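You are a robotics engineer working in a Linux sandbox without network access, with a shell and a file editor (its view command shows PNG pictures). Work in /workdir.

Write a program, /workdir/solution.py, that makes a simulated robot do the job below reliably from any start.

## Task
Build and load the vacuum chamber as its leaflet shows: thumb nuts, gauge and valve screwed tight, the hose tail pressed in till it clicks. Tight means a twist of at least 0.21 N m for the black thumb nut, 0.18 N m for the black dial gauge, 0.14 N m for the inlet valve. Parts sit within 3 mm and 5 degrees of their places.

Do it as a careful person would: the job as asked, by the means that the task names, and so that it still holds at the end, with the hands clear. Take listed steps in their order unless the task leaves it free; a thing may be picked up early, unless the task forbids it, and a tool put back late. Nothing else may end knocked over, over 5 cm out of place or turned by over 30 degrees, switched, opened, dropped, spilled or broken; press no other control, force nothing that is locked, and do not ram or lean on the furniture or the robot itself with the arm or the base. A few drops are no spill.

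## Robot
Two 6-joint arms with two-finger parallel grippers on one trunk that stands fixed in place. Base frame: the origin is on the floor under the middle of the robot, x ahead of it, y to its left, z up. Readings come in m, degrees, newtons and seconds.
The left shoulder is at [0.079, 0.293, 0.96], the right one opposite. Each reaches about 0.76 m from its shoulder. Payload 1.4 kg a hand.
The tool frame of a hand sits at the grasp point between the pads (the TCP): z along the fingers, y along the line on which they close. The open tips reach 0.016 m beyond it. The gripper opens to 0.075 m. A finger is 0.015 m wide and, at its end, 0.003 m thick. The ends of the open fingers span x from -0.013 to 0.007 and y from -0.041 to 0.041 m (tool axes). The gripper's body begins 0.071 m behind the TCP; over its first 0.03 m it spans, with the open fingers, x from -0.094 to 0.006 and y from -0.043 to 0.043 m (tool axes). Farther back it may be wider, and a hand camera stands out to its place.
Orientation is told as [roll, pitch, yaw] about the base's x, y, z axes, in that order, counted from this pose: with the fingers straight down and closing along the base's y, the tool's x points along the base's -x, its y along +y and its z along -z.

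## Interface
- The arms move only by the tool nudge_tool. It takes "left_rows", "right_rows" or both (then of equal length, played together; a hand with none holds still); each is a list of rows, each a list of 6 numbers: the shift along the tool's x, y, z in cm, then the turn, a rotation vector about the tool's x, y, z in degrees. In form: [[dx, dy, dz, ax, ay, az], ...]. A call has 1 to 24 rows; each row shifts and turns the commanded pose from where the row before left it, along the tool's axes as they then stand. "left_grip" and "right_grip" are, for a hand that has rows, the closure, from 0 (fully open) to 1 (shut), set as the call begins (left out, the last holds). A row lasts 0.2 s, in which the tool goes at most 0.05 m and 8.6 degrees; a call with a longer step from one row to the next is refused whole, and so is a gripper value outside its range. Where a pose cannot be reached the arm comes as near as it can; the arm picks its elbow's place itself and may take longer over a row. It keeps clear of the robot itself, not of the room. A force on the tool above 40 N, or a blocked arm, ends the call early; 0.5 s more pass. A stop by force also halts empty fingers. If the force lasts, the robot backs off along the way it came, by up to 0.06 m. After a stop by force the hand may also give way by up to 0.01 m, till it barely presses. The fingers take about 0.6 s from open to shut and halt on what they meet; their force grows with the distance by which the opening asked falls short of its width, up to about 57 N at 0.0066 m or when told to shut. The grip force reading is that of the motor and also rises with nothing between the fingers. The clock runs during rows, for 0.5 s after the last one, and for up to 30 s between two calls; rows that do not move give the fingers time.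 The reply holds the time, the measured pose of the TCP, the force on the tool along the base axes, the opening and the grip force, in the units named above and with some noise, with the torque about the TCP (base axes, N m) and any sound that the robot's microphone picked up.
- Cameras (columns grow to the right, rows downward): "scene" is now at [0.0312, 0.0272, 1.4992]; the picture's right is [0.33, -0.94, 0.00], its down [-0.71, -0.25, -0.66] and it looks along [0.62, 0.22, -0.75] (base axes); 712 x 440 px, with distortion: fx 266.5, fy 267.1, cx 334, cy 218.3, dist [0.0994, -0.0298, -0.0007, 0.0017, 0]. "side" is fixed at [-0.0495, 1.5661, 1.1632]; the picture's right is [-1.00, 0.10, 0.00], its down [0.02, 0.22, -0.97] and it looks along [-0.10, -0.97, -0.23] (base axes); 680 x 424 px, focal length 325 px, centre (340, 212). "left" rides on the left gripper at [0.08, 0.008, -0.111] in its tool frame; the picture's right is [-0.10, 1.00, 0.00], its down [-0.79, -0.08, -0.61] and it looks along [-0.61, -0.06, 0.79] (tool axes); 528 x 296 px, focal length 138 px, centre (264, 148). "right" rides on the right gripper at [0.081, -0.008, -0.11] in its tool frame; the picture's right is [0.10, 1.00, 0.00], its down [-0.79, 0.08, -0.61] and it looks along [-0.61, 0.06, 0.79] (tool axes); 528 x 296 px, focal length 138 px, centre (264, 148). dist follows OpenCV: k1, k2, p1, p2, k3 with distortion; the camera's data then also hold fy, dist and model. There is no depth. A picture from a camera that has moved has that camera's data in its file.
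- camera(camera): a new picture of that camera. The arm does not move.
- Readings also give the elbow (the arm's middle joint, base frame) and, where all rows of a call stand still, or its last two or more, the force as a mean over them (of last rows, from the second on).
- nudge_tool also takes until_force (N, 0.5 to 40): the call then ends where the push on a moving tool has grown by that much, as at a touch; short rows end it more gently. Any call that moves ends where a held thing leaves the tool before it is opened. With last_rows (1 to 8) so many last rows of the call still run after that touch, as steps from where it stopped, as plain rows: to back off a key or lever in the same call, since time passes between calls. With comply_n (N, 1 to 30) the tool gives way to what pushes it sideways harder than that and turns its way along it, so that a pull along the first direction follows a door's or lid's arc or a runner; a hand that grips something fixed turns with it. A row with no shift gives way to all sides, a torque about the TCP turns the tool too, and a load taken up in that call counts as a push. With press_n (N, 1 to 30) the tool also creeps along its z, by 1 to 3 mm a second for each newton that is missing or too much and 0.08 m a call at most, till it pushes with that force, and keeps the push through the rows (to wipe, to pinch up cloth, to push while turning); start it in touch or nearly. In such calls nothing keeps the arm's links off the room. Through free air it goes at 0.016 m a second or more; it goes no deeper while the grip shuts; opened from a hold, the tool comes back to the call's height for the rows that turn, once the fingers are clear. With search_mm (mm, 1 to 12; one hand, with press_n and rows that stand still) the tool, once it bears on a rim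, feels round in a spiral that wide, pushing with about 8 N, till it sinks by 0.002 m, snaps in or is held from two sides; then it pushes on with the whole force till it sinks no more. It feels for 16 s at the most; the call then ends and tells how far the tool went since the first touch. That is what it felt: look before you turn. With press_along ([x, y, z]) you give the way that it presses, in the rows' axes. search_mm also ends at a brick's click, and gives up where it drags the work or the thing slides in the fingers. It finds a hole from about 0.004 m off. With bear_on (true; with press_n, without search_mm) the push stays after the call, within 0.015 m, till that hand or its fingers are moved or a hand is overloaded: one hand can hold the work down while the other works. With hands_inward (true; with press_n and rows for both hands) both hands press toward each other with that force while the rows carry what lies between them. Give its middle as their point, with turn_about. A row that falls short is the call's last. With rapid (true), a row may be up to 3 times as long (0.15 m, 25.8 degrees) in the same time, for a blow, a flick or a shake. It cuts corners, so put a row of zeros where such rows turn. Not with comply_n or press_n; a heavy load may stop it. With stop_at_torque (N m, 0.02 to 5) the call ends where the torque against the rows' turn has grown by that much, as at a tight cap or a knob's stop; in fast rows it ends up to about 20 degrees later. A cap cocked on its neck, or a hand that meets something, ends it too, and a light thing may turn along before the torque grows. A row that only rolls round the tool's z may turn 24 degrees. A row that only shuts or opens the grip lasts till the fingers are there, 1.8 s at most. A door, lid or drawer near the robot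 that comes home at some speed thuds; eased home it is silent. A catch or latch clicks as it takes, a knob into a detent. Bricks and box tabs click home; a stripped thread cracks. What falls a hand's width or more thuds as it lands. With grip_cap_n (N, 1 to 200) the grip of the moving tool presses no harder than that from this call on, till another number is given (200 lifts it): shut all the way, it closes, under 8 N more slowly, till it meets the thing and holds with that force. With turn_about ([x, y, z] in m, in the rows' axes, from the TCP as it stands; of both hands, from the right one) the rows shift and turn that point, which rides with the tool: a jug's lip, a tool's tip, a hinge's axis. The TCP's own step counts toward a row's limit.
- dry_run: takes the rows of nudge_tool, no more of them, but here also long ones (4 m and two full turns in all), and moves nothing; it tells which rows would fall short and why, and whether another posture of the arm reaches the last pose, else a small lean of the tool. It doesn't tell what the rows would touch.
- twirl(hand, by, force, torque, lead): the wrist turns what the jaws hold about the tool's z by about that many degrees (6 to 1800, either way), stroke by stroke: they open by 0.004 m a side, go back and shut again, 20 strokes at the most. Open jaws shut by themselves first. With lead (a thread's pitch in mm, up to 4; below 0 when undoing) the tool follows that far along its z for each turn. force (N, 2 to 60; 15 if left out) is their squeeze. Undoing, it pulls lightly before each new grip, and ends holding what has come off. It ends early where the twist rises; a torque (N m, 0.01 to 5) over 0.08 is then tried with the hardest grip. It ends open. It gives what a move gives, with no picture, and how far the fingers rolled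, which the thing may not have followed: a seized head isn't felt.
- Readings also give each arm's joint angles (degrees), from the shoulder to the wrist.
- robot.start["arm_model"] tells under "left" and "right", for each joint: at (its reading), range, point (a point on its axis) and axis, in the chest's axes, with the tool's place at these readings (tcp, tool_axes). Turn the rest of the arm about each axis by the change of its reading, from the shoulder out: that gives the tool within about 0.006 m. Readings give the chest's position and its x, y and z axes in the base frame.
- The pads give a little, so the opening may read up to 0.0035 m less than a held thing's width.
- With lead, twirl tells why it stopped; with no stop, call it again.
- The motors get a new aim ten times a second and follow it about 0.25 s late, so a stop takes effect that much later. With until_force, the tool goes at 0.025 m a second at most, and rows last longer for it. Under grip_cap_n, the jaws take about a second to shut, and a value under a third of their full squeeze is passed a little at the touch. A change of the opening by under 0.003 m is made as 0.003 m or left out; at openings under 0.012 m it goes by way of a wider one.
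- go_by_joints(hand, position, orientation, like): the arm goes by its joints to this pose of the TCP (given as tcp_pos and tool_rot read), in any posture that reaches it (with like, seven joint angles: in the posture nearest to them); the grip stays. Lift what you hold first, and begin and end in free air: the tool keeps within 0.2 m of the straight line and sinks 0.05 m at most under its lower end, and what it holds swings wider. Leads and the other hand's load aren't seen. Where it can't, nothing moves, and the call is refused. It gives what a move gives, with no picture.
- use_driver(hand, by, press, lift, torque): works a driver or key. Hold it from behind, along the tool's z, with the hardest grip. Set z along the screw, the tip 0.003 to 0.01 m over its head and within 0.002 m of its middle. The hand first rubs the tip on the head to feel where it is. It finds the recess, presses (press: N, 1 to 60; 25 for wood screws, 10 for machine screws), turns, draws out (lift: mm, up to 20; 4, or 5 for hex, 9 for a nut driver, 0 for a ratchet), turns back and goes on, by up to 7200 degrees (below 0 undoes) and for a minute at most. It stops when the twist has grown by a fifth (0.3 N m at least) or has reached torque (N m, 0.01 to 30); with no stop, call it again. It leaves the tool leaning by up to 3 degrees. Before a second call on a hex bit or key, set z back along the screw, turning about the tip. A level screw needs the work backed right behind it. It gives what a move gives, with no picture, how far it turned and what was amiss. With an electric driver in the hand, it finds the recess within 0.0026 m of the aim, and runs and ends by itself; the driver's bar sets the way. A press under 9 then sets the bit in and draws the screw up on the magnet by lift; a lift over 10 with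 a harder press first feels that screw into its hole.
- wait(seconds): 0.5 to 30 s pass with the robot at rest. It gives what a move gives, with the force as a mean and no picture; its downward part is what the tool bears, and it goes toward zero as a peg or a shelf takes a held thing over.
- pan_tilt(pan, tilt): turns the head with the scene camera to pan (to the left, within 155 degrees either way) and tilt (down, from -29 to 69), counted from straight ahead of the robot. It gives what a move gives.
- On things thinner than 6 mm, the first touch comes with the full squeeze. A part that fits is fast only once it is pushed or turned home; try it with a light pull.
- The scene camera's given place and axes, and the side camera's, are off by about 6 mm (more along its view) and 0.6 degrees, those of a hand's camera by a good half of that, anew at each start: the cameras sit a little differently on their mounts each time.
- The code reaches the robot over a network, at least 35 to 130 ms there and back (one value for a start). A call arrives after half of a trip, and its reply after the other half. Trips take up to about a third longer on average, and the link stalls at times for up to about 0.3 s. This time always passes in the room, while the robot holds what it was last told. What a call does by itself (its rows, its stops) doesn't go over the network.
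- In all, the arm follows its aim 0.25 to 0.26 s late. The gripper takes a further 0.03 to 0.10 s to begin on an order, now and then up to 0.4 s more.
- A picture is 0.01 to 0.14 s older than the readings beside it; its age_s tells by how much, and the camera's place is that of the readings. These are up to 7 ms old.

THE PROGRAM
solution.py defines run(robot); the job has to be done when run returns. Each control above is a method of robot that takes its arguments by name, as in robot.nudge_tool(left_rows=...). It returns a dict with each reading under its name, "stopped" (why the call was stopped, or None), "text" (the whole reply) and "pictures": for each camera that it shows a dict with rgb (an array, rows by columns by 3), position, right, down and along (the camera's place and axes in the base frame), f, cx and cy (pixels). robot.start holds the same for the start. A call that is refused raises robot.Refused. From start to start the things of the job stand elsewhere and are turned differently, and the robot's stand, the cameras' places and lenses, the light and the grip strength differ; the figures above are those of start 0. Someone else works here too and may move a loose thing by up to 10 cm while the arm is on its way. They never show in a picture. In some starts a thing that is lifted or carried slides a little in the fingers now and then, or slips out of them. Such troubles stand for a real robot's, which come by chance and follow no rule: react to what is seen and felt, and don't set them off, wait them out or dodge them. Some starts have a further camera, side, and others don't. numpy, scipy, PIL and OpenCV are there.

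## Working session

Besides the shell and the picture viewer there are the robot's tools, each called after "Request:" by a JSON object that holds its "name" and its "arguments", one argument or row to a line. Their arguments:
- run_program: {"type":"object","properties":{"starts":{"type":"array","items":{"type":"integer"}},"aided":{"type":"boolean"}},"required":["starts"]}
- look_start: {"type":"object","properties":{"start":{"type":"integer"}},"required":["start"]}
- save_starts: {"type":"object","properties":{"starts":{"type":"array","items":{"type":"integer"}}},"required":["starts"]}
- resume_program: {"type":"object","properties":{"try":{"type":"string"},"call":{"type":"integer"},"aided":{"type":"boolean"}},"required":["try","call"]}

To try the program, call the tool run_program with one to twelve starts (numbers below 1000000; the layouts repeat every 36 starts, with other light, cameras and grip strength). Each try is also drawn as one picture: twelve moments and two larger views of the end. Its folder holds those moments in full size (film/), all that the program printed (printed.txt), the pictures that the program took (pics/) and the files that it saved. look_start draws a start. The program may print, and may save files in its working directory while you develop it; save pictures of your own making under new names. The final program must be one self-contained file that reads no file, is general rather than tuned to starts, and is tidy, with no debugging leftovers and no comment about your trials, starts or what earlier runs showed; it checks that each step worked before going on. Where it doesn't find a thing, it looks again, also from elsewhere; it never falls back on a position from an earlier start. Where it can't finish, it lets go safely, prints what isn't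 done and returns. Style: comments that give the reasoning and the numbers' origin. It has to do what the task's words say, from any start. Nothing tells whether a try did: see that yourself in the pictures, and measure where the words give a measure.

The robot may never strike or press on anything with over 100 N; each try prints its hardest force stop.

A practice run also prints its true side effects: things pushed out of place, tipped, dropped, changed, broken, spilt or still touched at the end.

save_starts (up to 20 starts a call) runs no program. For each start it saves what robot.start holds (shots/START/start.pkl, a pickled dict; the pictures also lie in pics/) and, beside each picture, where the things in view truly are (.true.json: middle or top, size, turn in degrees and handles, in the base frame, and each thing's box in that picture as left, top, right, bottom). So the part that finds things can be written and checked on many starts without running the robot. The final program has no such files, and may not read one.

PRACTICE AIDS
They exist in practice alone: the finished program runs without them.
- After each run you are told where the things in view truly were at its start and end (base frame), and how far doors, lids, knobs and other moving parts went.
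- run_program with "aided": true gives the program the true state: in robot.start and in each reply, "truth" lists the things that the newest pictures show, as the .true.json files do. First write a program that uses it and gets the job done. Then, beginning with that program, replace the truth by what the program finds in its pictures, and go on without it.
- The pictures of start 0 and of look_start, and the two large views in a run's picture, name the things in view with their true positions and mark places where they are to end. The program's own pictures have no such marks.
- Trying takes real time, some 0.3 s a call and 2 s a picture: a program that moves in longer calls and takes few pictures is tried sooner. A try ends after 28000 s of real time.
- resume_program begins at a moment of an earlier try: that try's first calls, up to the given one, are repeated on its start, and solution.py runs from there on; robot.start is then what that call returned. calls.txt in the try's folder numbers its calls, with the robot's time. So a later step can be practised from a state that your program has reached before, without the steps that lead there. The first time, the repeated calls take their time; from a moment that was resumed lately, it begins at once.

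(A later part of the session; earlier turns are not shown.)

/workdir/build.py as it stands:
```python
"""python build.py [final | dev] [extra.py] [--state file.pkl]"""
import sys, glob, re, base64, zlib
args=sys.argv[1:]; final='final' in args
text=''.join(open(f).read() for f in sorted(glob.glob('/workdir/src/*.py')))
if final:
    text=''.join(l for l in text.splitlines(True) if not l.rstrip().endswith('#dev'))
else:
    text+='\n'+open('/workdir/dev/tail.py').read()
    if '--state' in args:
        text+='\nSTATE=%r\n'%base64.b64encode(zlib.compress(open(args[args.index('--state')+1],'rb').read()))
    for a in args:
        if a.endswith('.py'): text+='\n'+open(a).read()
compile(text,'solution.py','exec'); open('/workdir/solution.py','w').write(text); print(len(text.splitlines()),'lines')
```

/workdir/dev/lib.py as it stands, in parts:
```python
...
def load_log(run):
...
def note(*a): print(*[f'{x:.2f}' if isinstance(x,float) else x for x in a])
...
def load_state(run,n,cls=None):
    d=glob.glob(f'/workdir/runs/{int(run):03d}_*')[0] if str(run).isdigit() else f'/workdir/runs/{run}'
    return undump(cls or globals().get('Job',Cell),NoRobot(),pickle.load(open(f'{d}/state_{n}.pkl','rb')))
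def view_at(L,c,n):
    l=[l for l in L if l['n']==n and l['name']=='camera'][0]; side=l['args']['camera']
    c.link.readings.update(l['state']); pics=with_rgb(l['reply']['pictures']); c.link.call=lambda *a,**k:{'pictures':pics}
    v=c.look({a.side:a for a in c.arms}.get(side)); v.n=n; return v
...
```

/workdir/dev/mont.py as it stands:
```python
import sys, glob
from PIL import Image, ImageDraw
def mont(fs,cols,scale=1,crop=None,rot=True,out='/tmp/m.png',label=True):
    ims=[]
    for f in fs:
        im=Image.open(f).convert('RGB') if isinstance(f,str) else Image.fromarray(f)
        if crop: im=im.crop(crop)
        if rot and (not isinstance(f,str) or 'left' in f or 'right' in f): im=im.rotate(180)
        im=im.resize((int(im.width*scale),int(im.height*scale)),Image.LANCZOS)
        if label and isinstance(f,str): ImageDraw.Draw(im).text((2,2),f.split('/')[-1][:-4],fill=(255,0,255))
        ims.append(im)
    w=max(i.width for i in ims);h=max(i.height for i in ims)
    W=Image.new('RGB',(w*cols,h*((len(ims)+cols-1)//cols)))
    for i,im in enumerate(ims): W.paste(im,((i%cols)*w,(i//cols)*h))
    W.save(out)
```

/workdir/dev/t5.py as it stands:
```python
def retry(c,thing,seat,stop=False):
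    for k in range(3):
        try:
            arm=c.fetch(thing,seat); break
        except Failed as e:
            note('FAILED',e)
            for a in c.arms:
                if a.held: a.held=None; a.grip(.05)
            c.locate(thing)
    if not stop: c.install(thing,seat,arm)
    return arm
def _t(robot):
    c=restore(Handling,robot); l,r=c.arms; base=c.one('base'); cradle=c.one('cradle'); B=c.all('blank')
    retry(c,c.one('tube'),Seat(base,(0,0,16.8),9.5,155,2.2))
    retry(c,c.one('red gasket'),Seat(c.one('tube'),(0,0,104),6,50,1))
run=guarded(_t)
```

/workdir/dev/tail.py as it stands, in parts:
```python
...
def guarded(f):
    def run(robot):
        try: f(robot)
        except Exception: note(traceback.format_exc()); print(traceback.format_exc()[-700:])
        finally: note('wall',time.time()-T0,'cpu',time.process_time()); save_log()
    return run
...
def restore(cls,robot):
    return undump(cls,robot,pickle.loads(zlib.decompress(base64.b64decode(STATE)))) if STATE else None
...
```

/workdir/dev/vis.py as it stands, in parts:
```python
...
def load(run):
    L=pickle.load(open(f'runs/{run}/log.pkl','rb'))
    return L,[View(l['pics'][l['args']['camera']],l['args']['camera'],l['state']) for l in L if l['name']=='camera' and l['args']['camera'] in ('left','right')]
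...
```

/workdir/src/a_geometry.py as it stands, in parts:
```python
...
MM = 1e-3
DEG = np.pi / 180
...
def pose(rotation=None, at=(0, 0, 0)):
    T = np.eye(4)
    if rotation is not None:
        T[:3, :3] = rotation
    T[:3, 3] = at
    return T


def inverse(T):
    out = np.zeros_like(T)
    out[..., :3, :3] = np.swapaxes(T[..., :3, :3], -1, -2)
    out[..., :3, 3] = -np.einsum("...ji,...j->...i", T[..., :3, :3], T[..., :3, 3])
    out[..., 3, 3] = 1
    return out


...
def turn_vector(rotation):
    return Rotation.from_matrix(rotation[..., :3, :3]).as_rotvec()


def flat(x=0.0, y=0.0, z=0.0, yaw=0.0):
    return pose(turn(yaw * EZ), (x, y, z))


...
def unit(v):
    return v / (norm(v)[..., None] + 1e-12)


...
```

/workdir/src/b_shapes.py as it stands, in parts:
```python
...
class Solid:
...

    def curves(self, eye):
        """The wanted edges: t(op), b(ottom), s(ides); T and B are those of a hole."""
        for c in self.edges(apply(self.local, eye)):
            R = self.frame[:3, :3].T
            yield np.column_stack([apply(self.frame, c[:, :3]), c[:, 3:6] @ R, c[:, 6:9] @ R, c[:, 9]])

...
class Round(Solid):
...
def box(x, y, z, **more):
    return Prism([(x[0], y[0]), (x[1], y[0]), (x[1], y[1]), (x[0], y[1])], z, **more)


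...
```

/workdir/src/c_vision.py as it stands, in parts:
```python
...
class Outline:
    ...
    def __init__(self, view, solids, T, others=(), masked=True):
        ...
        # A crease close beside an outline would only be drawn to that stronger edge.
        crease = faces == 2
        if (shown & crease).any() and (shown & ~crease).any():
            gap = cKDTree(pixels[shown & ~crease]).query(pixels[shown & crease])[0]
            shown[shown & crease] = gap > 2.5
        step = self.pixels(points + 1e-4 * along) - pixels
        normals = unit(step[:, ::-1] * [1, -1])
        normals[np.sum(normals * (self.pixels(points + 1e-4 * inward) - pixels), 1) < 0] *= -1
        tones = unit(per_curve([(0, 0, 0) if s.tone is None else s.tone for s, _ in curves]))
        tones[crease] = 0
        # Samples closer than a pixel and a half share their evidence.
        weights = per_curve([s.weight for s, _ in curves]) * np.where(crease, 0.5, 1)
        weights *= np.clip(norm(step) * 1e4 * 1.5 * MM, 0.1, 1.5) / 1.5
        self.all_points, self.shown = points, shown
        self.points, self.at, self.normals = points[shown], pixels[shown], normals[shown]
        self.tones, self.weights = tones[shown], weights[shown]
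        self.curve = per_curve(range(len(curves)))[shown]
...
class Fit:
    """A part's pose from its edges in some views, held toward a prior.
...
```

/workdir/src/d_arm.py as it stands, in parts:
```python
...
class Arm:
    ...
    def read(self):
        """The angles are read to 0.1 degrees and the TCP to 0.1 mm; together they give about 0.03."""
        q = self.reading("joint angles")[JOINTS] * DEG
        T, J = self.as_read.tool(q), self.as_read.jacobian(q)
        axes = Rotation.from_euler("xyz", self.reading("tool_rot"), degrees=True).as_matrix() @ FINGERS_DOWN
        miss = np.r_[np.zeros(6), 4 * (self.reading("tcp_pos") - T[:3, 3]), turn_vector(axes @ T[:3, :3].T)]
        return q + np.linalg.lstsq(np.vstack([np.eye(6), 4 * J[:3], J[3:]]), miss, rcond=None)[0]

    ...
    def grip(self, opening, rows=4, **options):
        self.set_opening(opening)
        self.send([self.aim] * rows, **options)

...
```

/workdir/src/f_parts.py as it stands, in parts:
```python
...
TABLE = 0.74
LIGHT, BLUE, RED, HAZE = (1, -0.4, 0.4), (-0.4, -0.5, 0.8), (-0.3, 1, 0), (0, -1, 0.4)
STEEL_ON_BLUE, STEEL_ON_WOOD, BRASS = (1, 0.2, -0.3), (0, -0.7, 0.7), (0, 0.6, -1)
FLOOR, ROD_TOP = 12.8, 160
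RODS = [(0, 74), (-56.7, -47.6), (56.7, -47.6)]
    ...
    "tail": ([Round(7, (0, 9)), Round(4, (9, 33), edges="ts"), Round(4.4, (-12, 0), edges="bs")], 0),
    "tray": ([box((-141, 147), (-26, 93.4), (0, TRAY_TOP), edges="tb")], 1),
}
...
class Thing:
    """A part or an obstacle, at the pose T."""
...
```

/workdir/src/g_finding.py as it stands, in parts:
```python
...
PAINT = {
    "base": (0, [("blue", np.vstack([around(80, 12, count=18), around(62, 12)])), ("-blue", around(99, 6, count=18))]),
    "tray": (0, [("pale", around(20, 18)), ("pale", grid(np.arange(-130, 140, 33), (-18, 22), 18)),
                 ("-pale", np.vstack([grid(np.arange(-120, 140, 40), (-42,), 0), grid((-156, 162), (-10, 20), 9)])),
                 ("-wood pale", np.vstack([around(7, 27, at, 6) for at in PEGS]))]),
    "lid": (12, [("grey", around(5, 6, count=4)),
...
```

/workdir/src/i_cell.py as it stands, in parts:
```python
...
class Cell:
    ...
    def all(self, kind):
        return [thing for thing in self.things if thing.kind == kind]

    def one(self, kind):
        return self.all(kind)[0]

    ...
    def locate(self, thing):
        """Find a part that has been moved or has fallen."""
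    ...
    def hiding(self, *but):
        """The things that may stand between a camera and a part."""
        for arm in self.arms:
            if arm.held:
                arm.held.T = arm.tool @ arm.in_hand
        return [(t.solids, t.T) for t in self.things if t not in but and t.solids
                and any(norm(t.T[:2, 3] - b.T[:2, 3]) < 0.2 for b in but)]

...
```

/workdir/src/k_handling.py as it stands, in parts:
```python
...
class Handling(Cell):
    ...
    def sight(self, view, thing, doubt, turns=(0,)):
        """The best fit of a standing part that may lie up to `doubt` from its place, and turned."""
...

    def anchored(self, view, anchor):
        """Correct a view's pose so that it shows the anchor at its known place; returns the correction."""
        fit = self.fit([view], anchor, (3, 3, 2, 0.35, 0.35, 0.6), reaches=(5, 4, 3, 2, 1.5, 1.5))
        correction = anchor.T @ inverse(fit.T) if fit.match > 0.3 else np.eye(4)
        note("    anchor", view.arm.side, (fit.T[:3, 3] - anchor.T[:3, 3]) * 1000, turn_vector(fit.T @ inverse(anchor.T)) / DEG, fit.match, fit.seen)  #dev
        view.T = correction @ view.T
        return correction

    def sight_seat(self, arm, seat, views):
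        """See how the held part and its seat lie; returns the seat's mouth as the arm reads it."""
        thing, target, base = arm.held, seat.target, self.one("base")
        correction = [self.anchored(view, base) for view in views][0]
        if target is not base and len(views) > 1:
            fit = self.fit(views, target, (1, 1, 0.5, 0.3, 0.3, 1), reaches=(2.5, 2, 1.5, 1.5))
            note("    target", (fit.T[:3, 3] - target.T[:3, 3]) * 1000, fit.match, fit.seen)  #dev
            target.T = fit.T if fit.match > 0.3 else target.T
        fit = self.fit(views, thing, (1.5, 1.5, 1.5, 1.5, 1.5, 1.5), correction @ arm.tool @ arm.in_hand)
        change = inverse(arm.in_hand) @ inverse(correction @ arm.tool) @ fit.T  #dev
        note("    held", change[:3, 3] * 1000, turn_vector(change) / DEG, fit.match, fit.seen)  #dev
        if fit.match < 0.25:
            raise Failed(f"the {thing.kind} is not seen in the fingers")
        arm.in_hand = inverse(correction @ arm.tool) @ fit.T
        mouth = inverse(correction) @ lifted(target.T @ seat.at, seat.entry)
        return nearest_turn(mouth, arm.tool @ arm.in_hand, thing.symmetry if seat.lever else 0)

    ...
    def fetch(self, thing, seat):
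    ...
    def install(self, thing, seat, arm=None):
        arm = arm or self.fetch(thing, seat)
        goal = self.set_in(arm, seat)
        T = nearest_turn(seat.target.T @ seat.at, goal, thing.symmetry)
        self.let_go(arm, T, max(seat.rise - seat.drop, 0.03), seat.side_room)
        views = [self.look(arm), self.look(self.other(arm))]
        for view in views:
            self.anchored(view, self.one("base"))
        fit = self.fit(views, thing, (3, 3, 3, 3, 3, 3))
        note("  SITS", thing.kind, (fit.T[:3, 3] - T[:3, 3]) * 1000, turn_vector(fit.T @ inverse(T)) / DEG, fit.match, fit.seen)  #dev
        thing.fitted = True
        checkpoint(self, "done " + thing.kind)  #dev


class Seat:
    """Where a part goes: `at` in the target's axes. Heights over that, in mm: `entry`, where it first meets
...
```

View /tmp/m.png

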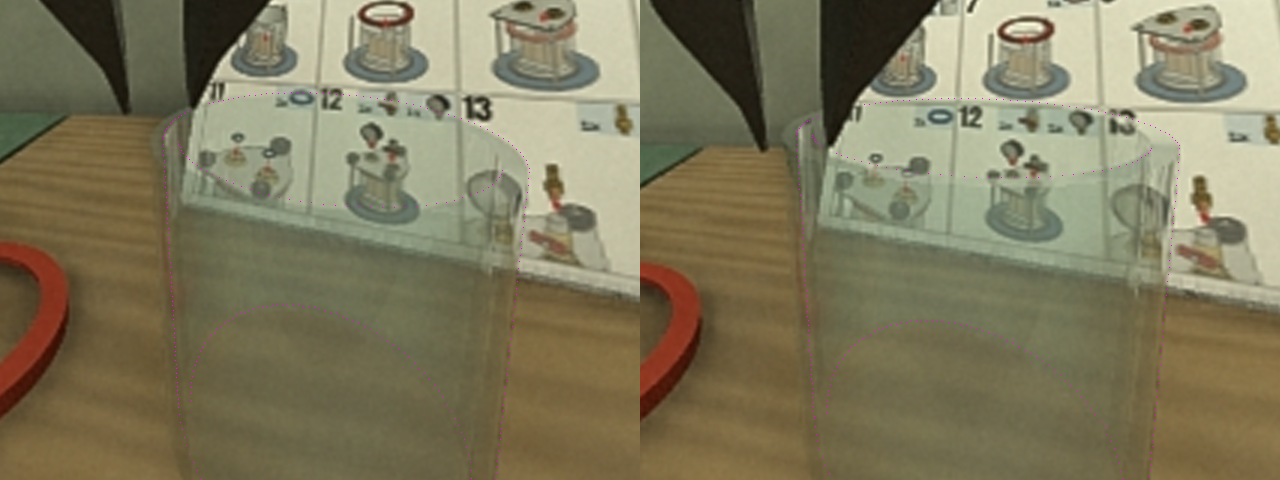

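```bash
cd /workdir && python - <<'E'
p='src/c_vision.py'; s=open(p).read()
s=s.replace("tones = unit(per_curve([(0, 0, 0) if s.tone is None else s.tone for s, _ in curves]))","tones = per_curve([(0, 0, 0) if s.tone is None else s.tone for s, _ in curves])")
open(p,'w').write(s)
p='src/f_parts.py'; s=open(p).read()
s=s.replace("LIGHT, BLUE, RED, HAZE = (1, -0.4, 0.4), (-0.4, -0.5, 0.8), (-0.3, 1, 0), (0, -1, 0.4)\nSTEEL_ON_BLUE, STEEL_ON_WOOD, BRASS = (1, 0.2, -0.3), (0, -0.7, 0.7), (0, 0.6, -1)",
"LIGHT, BLUE, RED = (0.87, -0.35, 0.35), (-0.4, -0.5, 0.8), (-0.3, 0.95, 0)\nSTEEL_ON_BLUE, STEEL_ON_WOOD, BRASS = (0.94, 0.2, -0.3), (0, -0.7, 0.7), (0, 0.5, -0.85)\nHAZE = (0, -3, 1.2)  # the tube's tint is faint, so it counts threefold")
open(p,'w').write(s)
E
cat > /tmp/a.py <<'E'
exec(open('/workdir/dev/lib.py').read())
import time
L=load_log(22); c=load_state(20,371,Handling); s=c.one('tube')
V=[view_at(L,c,n) for n in (374,381,383,388,379,386,391)]
for tone in ((0,-3,1.2),(0,-3,0),(-.3,-3,1.5),(0,-4,2.5)):
  s.solids[0].tone=tone; out=[]
  for v in V:
    s.T=flat(.693,.326,.74); f=c.sight(v,s,.025); a=np.round(f.T[:2,3]*1000,1); m=f.match
    s.T=flat(.62,.25,.74); f=c.sight(v,s,.025); out.append(f'{a} {m:.2f}/{f.match:.2f}')
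  print(tone,out)
for st in (2,3,6,8,10,11,12,13,14):
    L=load_log(f'011_start{st}'); cal=pickle.load(open(f'runs/011_start{st}/cal2.pkl','rb'))
    if st==2: print(type(cal),len(cal)); 
    break
E
python /tmp/a.py; cat dev/c6.py
```

```text
(0, -3, 1.2) ['[679.  317.8] 0.58/0.07', '[676.7 321.5] 0.54/0.10', '[685.  316.3] 0.44/0.14', '[680.  320.5] 0.58/0.09', '[680.  317.3] 0.60/0.19', '[679.3 318.3] 0.58/0.17', '[679.8 317.2] 0.62/0.20']
(0, -3, 0) ['[679.  317.8] 0.50/0.05', '[676.8 321.5] 0.42/0.07', '[685.1 316.3] 0.38/0.13', '[680.3 320.2] 0.47/0.07', '[681.5 318.1] 0.56/0.18', '[679.  318.6] 0.58/0.15', '[679.5 317.8] 0.58/0.18']
(-0.3, -3, 1.5) ['[679.4 317.6] 0.66/0.07', '[676.6 321.5] 0.57/0.10', '[679.6 319.2] 0.48/0.08', '[679.9 320.5] 0.62/0.07', '[681.  317.9] 0.61/0.18', '[678.8 318.5] 0.62/0.16', '[679.7 317. ] 0.64/0.19']
(0, -4, 2.5) ['[679.  317.9] 0.66/0.11', '[676.7 321.5] 0.65/0.14', '[685.  316.3] 0.52/0.13', '[679.9 320.6] 0.62/0.10', '[680.3 317.4] 0.63/0.23', '[679.4 317.9] 0.62/0.20', '[679.9 316.9] 0.68/0.24']
<class 'tuple'> 3
exec(open('/workdir/dev/lib.py').read())
import time
for run,s in (('006_start1',1),('006_start5',5)):
  for sel in (slice(0,None,1),slice(0,None,3),slice(1,None,3)):
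    L,arms,V=replay(run,s); V=V[:-1][sel]+V[-1:]; m0={h:a.mount for h,a in arms.items()}; t=time.time()
    sc=calibrate(list(arms.values()),V)
    for h,a in arms.items():
        E=a.mount@inverse(m0[h]); own=[copy.copy(v) for v in V if v.arm is a]
        for v in own: v.T=a.mount
        f=Fit(own,finger_outline(.075),np.eye(4),(4,4,4,.4,.4,.4),masked=False)
        print(run,h,len(V),a.offsets/DEG,E[:3,3]*1000,turn_vector(E)/DEG,'fing',f.T[:3,3]*1000,round(f.match,2))
    print('  scene',sc[:3,3]*1000,turn_vector(sc)/DEG,round(time.time()-t))
    if sel.step==1: pickle.dump(({h:(a.offsets,a.mount) for h,a in arms.items()},[v.T for v in V]),open(f'runs/{run}/cal.pkl','wb'))
```

```bash
cd /workdir && sed -i 's/^HAZE = (0, -3, 1.2)/HAZE = (-0.3, -3, 1.5)/' src/f_parts.py && cat >> dev/t5.py <<'E'
def _t(robot):
    c=restore(Handling,robot); l,r=c.arms; base=c.one('base'); cradle=c.one('cradle'); B=c.all('blank')
    retry(c,c.one('tube'),Seat(base,(0,0,16.8),9.5,155,2.2))
    retry(c,c.one('red gasket'),Seat(c.one('tube'),(0,0,104),6,50,1))
    retry(c,c.one('lid'),Seat(base,(0,0,131),29,45,.5,74))
run=guarded(_t)
E
python build.py dev/t5.py --state runs/020_start0/state_371.pkl
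```

```text
2029 lines
```

Request:
{"name": "resume_program", "arguments": {
  "try": "020_start0",
  "call": 371
}}

```text
start 0: the program ran to its end; ended at 858 s after 136 calls; force stops 0; side effects: none; picture: runs/023_start0/film.png
truly, at the start (base frame, m): chamber base middle [0.515, 0.11, 0.82], turned -83.0 degrees; flat black gasket middle [0.462, 0.455, 0.754], turned -86.0 degrees; red rim gasket middle [0.682, 0.48, 0.745], turned -173.0 degrees; clear chamber tube middle [0.613, 0.297, 0.795], turned 98.0 degrees; white blank cradle middle [0.496, 0.261, 0.75], turned -155.0 degrees; steel sinker weight middle [0.4, 0.31, 0.752], turned -95.0 degrees; chamber lid middle [0.621, -0.1, 0.76], turned -80.0 degrees; maple pen blank middle [0.449, -0.217, 0.785], turned -82.0 degrees; maple pen blank middle [0.455, -0.261, 0.785], turned -82.0 degrees; maple pen blank middle [0.461, -0.306, 0.785], turned -82.0 degrees; wide steel washer middle [0.363, -0.077, 0.767], turned -82.0 degrees; wide steel washer middle [0.37, -0.133, 0.767], turned -82.0 degrees; wide steel washer middle [0.378, -0.188, 0.767], turned -82.0 degrees; blue sealing ring middle [0.386, -0.244, 0.767], turned -82.0 degrees; blue sealing ring middle [0.393, -0.299, 0.767], turned -82.0 degrees; black thumb nut middle [0.343, 0.351, 0.747], turned 45.0 degrees
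truly, at the end (base frame, m): chamber base middle [0.436, 0.111, 0.82], turned -79.0 degrees; flat black gasket middle [0.437, 0.111, 0.755], turned -136.0 degrees; red rim gasket middle [0.435, 0.112, 0.866], turned 134.0 degrees; clear chamber tube middle [0.435, 0.111, 0.812], turned 69.0 degrees; white blank cradle middle [0.435, 0.11, 0.763], turned 101.0 degrees; steel sinker weight middle [0.434, 0.108, 0.842], turned 100.0 degrees; chamber lid middle [0.448, 0.112, 0.879], turned -79.0 degrees; maple pen blank middle [0.431, 0.133, 0.797], turned 12.0 degrees; wide steel washer middle [0.362, -0.077, 0.767], turned -82.0 degrees; wide steel washer middle [0.37, -0.133, 0.767], turned -82.0 degrees; wide steel washer middle [0.378, -0.188, 0.767], turned -82.0 degrees; black thumb nut middle [0.343, 0.351, 0.747], turned 45.0 degrees; black thumb nut middle [0.356, 0.23, 0.747], turned -132.0 degrees; black thumb nut middle [0.683, 0.036, 0.747], turned 139.0 degrees; black dial gauge middle [0.429, -0.073, 0.787], turned -82.0 degrees; inlet valve middle [0.432, -0.131, 0.774], turned -82.0 degrees
```

```bash
cd /workdir && grep -v anchor runs/023_start0/notes.txt | cut -c1-200
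```

```text
 371 PLAN tube left 0.80 30.00 [100. 150.]
 374   sight tube [26.28  8.81  0.33] 0.00 0.13 0.97
 374 FAILED the tube is not where it was
 379   located tube [679.8 317.4 739.9] yaw 0.0 tilt 0.0 0.62
 379 PLAN tube left 1.30 42.00 [100. 150.]
 381   sight tube [0.75 1.73 0.16] 0.00 0.59 0.91
 383   sight tube [-0.46  0.8   0.11] 0.00 0.60 0.93
 387   at grasp [-0.05 -0.49  0.68] [0.48 0.53 0.76]
 388   opening 6.30 50.9
 390   hold [-0.94  0.66 -0.61] [ 0.77  0.51 -0.02] 0.76 0.87 6.30 [ 0.09 -2.1   0.1  -2.11 -0.09  0.67]
 390 CHECKPOINT took tube wall 29 clock 643.10
 392   watch 3.46 False [  33.97 -202.39   86.96]
 396     held [-0.52 -0.99 -0.59] [-0.33  0.24 -0.  ] 0.43 0.87
 398 CHECKPOINT over tube wall 61 clock 672.10
 400     held [0.72 0.42 0.54] [ 0.13 -0.98 -0.  ] 0.31 0.74
 400     miss [3.11 0.18] 0.00 askew 1.55 above 6.73
 407     held [0.28 0.09 0.35] [-0.1   0.24 -0.  ] 0.32 0.74
 407     miss [ 0.12 -0.59] -0.01 askew 1.90 above 4.33
 407 CHECKPOINT lined up tube wall 70 clock 678.70
 409     under 3.71 at [ 0.07  0.16 -0.  ]
 410     down [-0.69  1.76  1.33] [ 0.03 -0.22  0.46]
 416   SITS tube [-2.01 -2.64  1.97] [ 0.3   0.85 -0.  ] 0.49 0.54
 416 CHECKPOINT done tube wall 88 clock 694.00
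 416 PLAN red gasket left 1.36 42.00 [120.   0.]
 418   sight red gasket [0.68 3.63 1.69] -0.00 0.97 0.98
 420   sight red gasket [-0.32  0.84  1.8 ] -0.00 0.98 0.82
 424   at grasp [-0.61  0.64 -0.53] [0.85 0.42 0.8 ]
 425   opening 12.70 17.0
 427   hold [0.38 0.24 0.2 ] [ 0.28  0.22 -0.  ] 0.98 0.68 12.70 [-0.18 -1.38  0.5  -0.16  0.15 -0.05]
 427 CHECKPOINT took red gasket wall 105 clock 715.00
 428    ~ stopped in row 7 (left hand): the held thing left the tool; the commanded pose is now the measured one
 428 FAILED the left arm was stopped: stopped in row 7 (left hand): the held thing left the tool; the commanded pose is now the measured one
 434   located red gasket [657.1 447.  740. ] yaw 0.0 tilt 0.0 0.98
 434 PLAN red gasket left 1.06 36.00 [120.   0.]
 436   sight red gasket [1.56 2.55 0.59] -0.00 0.98 0.94
 438   sight red gasket [-0.31  1.89  0.78] -0.00 0.97 0.91
 441   at grasp [ 0.18  0.3  -0.62] [0.92 0.36 0.49]
 442   opening 12.00 18.8
 444   hold [-0.1   0.34  0.17] [ 0.48  0.19 -0.01] 0.97 0.71 11.90 [-0.14 -0.39 -1.37  0.53  0.09 -0.  ]
 444 CHECKPOINT took red gasket wall 133 clock 753.60
 446   watch 3.23 False [ -10.22 -166.35  113.68]
 449     held [-0.33 -0.18  0.02] [ 0.08  0.25 -0.  ] 0.95 0.71
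 450 CHECKPOINT over red gasket wall 157 clock 774.70
 452     target [-1.03  0.5   1.33] 0.38 0.63
 452     held [0.68 0.17 0.25] [-0.21 -0.5  -0.  ] 0.60 0.87
 452     miss [-1.2 -1.1] 0.01 askew 0.56 above 7.39
 461     target [-0.41 -0.59 -0.13] 0.26 0.53
 461     held [-0.32 -0.28 -0.19] [ 0.03  0.13 -0.  ] 0.63 0.85
 461     miss [-0.96  1.09] 0.00 askew 0.52 above 2.85
 461 CHECKPOINT lined up red gasket wall 168 clock 783.20
 468     under 4.63 at [0.84 0.78 0.  ]
 469     down [-0.13  1.24  0.7 ] [ 0.04 -0.11  0.19]
 474   SITS red gasket [-0.56  1.83 -0.06] [-0.13  0.01  0.  ] 0.66 0.94
 474 CHECKPOINT done red gasket wall 191 clock 799.40
 474 PLAN lid right 0.87 30.00 [0. 0.]
 476   sight lid [ 2.36 -0.53  0.23] -0.01 0.96 0.80
 478   sight lid [ 0.83 -1.33  0.14] -0.15 0.96 0.79
 480   at grasp [-0.7   0.79 -1.47] [-0.3   0.13  0.1 ]
 481   opening 26.70 57.0
 483   hold [-0.06  0.25 -0.21] [0.41 0.38 0.03] 0.90 0.72 26.70 [-0.05 -2.34 -1.63 -1.2  -0.92  0.07]
 483 CHECKPOINT took lid wall 204 clock 813.50
 486   watch 3.43 False [-154.7   144.45   56.59]
 489     held [-0.21  0.27 -0.36] [-0.04  0.17  0.09] 0.68 0.72
 490 CHECKPOINT over lid wall 235 clock 836.60
 492     held [ 0.28 -0.2   0.36] [-0.04  0.01 -0.1 ] 0.51 0.84
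 492     miss [ 1.39 -0.06] 0.32 askew 0.37 above 6.46
 492 CHECKPOINT lined up lid wall 236 clock 836.60
 500     under 0.14 at [ 0.13 -0.03  0.11]
 501     under 6.13 at [-0.81 -0.01 -0.15]
 502     down [-1.67 -0.69 -0.61] [-0.08  0.39  0.04]
 507   SITS lid [-0.28  1.04  0.61] [0.49 0.27 0.56] 0.73 0.78
 507 CHECKPOINT done lid wall 274 clock 857.90
 507 wall 273.53 cpu 8.38
```

```bash
cd /workdir
python - <<'E'
p='src/b_shapes.py'; s=open(p).read()
s=s.replace('''    def curves(self, eye):
        """The wanted''','''    def moved(self, T):
        twin = copy.copy(self)
        twin.frame, twin.local = T @ self.frame, inverse(T @ self.frame)
        return twin

    def curves(self, eye):
        """The wanted''',1)
open(p,'w').write(s)
p='src/k_handling.py'; s=open(p).read()
a=s.index('    def anchored('); b=s.index('    def sight_seat')
s=s[:a]+'''    def anchored(self, view):
        """Correct a view's pose so that it shows the chamber at its known place; returns the correction."""
        base = self.one("base")
        anchors = [base] + [lid for lid in self.all("lid") if lid.fitted]
        solids = [solid.moved(inverse(base.T) @ t.T) for t in anchors for solid in t.solids]
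        fit = Fit([view], solids, base.T, (3, 3, 2, 0.35, 0.35, 0.6), self.hiding(*anchors), (5, 4, 3, 2, 1.5, 1.5))
        correction = base.T @ inverse(fit.T) if fit.match > 0.3 else np.eye(4)
        note("    anchor", view.arm.side, (fit.T[:3, 3] - base.T[:3, 3]) * 1000, turn_vector(fit.T @ inverse(base.T)) / DEG, fit.match, fit.seen)  #dev
        view.T = correction @ view.T
        return correction

'''+s[b:]
s=s.replace("self.anchored(view, base)","self.anchored(view)").replace('self.anchored(view, self.one("base"))',"self.anchored(view)")
s=s.replace("fit = self.fit(views, target, (1, 1, 0.5, 0.3, 0.3, 1), reaches=(2.5, 2, 1.5, 1.5))","""others = self.hiding(target, *[t for t in (base, self.one("lid")) if target.kind in ("rod", "port")])
            fit = Fit(views, target.solids, target.T, (1, 1, 0.5, 0.3, 0.3, 1), others, (2.5, 2, 1.5, 1.5))""")
open(p,'w').write(s)
p='src/f_parts.py'; s=open(p).read()
s=s.replace('''    "tray": ([box((-141''','''    "rod": ([Round(3.9, (-20, 0), edges="ts")], 0),  # its free end
    "tray": ([box((-141''')
open(p,'w').write(s)
E
cat > dev/common.py <<'E'
def retry(c,thing,seat,stop=False):
    for k in range(3):
        try:
            arm=c.fetch(thing,seat); break
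        except Failed as e:
            note('FAILED',e)
            for a in c.arms:
                if a.held: a.held=None; a.grip(.05)
            if thing.kind in PAINT: c.locate(thing)
    if not stop: c.install(thing,seat,arm)
    return arm
E
cat > dev/t5.py <<'E'
def _t(robot):
    c=restore(Handling,robot); l,r=c.arms; base=c.one('base')
    for w,at in zip(c.all('washer'),RODS):
        rod=Thing('rod',base.T@pose(at=np.r_[at,ROD_TOP]*MM))
        retry(c,w,Seat(rod,(0,0,-23),23,40,.45,drop=4.5,lift=20))
run=guarded(_t)
E
python build.py dev/common.py dev/t5.py --state runs/023_start0/state_507.pkl
```

```text
2035 lines
```

Request:
{"name": "resume_program", "arguments": {
  "try": "023_start0",
  "call": 507
}}

```text
start 0: the program ran to its end; ended at 878 s after 7 calls; force stops 0; side effects: none; picture: runs/024_start0/film.png
truly, at the start (base frame, m): chamber base middle [0.515, 0.11, 0.82], turned -83.0 degrees; flat black gasket middle [0.462, 0.455, 0.754], turned -86.0 degrees; red rim gasket middle [0.682, 0.48, 0.745], turned -173.0 degrees; clear chamber tube middle [0.613, 0.297, 0.795], turned 98.0 degrees; white blank cradle middle [0.496, 0.261, 0.75], turned -155.0 degrees; steel sinker weight middle [0.4, 0.31, 0.752], turned -95.0 degrees; chamber lid middle [0.621, -0.1, 0.76], turned -80.0 degrees; maple pen blank middle [0.449, -0.217, 0.785], turned -82.0 degrees; maple pen blank middle [0.455, -0.261, 0.785], turned -82.0 degrees; maple pen blank middle [0.461, -0.306, 0.785], turned -82.0 degrees; wide steel washer middle [0.363, -0.077, 0.767], turned -82.0 degrees; wide steel washer middle [0.37, -0.133, 0.767], turned -82.0 degrees; wide steel washer middle [0.378, -0.188, 0.767], turned -82.0 degrees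; blue sealing ring middle [0.386, -0.244, 0.767], turned -82.0 degrees; blue sealing ring middle [0.393, -0.299, 0.767], turned -82.0 degrees; black thumb nut middle [0.343, 0.351, 0.747], turned 45.0 degrees
truly, at the end (base frame, m): chamber base middle [0.436, 0.111, 0.82], turned -79.0 degrees; flat black gasket middle [0.437, 0.111, 0.755], turned -136.0 degrees; red rim gasket middle [0.387, 0.262, 0.754], turned -163.0 degrees; clear chamber tube middle [0.435, 0.111, 0.812], turned 69.0 degrees; white blank cradle middle [0.435, 0.11, 0.763], turned 101.0 degrees; steel sinker weight middle [0.434, 0.108, 0.842], turned 100.0 degrees; chamber lid middle [0.448, 0.112, 0.875], turned -79.0 degrees; maple pen blank middle [0.431, 0.133, 0.797], turned 12.0 degrees; wide steel washer middle [0.362, -0.077, 0.767], turned -82.0 degrees; wide steel washer middle [0.37, -0.133, 0.767], turned -82.0 degrees; wide steel washer middle [0.378, -0.188, 0.767], turned -82.0 degrees; blue sealing ring middle [0.385, -0.244, 0.767], turned -82.0 degrees; blue sealing ring middle [0.393, -0.299, 0.767], turned -82.0 degrees; black thumb nut middle [0.343, 0.351, 0.747], turned 45.0 degrees; black thumb nut middle [0.341, 0.254, 0.747], turned -149.0 degrees; black thumb nut middle [0.683, 0.036, 0.747], turned 139.0 degrees
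Traceback (most recent call last):
  File "solution.py", line 1991, in run
    try: f(robot)
         ~^^^^^^^
  File "solution.py", line 2034, in _t
    retry(c,w,Seat(rod,(0,0,-23),23,40,.45,drop=4.5,lift=20))
    ~~~~~^^^^^^^^^^^^^^^^^^^^^^^^^^^^^^^^^^^^^^^^^^^^^^^^^^^^
  File "solution.py", line 2027, in retry
    if not stop: c.install(thing,seat,arm)
                                      ^^^
UnboundLocalError: cannot access local variable 'arm' where it is not associated with a value
```

```bash
cd /workdir && grep -v anchor runs/024_start0/notes.txt | cut -c1-200
```

```text
 507 PLAN washer left 0.79 24.00 [120. 150.]
 510    ~ left hand out of reach, approached as far as the arm can: row 8 (row 8: joint 1 at its end (1 is at the shoulder); short by 0.012 m and 2.0 degrees)
 512   sight washer [0. 0. 0.] 0.00 0.00 0.00
 512 FAILED the washer is not where it was
 512 PLAN washer left 0.79 24.00 [120. 150.]
 513 REFUSED nudge_tool row 1 steps farther than a row can; nothing moved
 513 FAILED nudge_tool was refused: row 1 steps farther than a row can; nothing moved
 513 PLAN washer left 0.79 24.00 [120. 150.]
 514 REFUSED nudge_tool row 1 steps farther than a row can; nothing moved
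 514 FAILED nudge_tool was refused: row 1 steps farther than a row can; nothing moved
 514 Traceback (most recent call last):
  File "solution.py", line 1991, in run
    try: f(robot)
         ~^^^^^^^
  File "solution.py", line 2034, in _t
    retry(c,w,Seat(rod,(0,0,-23),23,40,.45,drop=4.5,lift=20))
    ~~~~~^^^^^^^^^^^^^^^^^^^^^^^^^^^^^^^^^^^^^^^^^^^^^^^^^^^^
  File "solution.py", line 2027, in retry
    if not stop: c.install(thing,seat,arm)
                                      ^^^
UnboundLocalError: cannot access local variable 'arm' where it is not associated with a value

 514 wall 268.59 cpu 9.37
```

```bash
cd /workdir && wc -l src/*.py dev/*.py build.py && ls runs | tail -30
```

```text
   170 src/a_geometry.py
   164 src/b_shapes.py
   209 src/c_vision.py
   314 src/d_arm.py
   156 src/e_calibration.py
   130 src/f_parts.py
   144 src/g_finding.py
   137 src/h_planning.py
   162 src/i_cell.py
    97 src/j_grips.py
   283 src/k_handling.py
    58 dev/ba.py
    32 dev/base0.py
    68 dev/base1.py
    23 dev/c1.py
    19 dev/c2.py
     7 dev/c3.py
    40 dev/c4.py
    16 dev/c5.py
    13 dev/c6.py
    11 dev/common.py
    26 dev/fing.py
    25 dev/kin0.py
   132 dev/lib.py
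    15 dev/mont.py
    40 dev/t1.py
    17 dev/t2.py
     4 dev/t3.py
    12 dev/t4.py
     6 dev/t5.py
    47 dev/tail.py
    14 dev/tri.py
   145 dev/vis.py
    13 build.py
  2749 total
006_start1
006_start5
007_start1
008_start1
009_start1
010_start1
011_start0
011_start10
011_start11
011_start12
011_start13
011_start14
011_start2
011_start3
011_start6
011_start8
013_start0
013_start14
013_start3
014_start0
015_start0
016_start0
017_start0
018_start0
019_start0
020_start0
021_start0
022_start0
023_start0
024_start0
```

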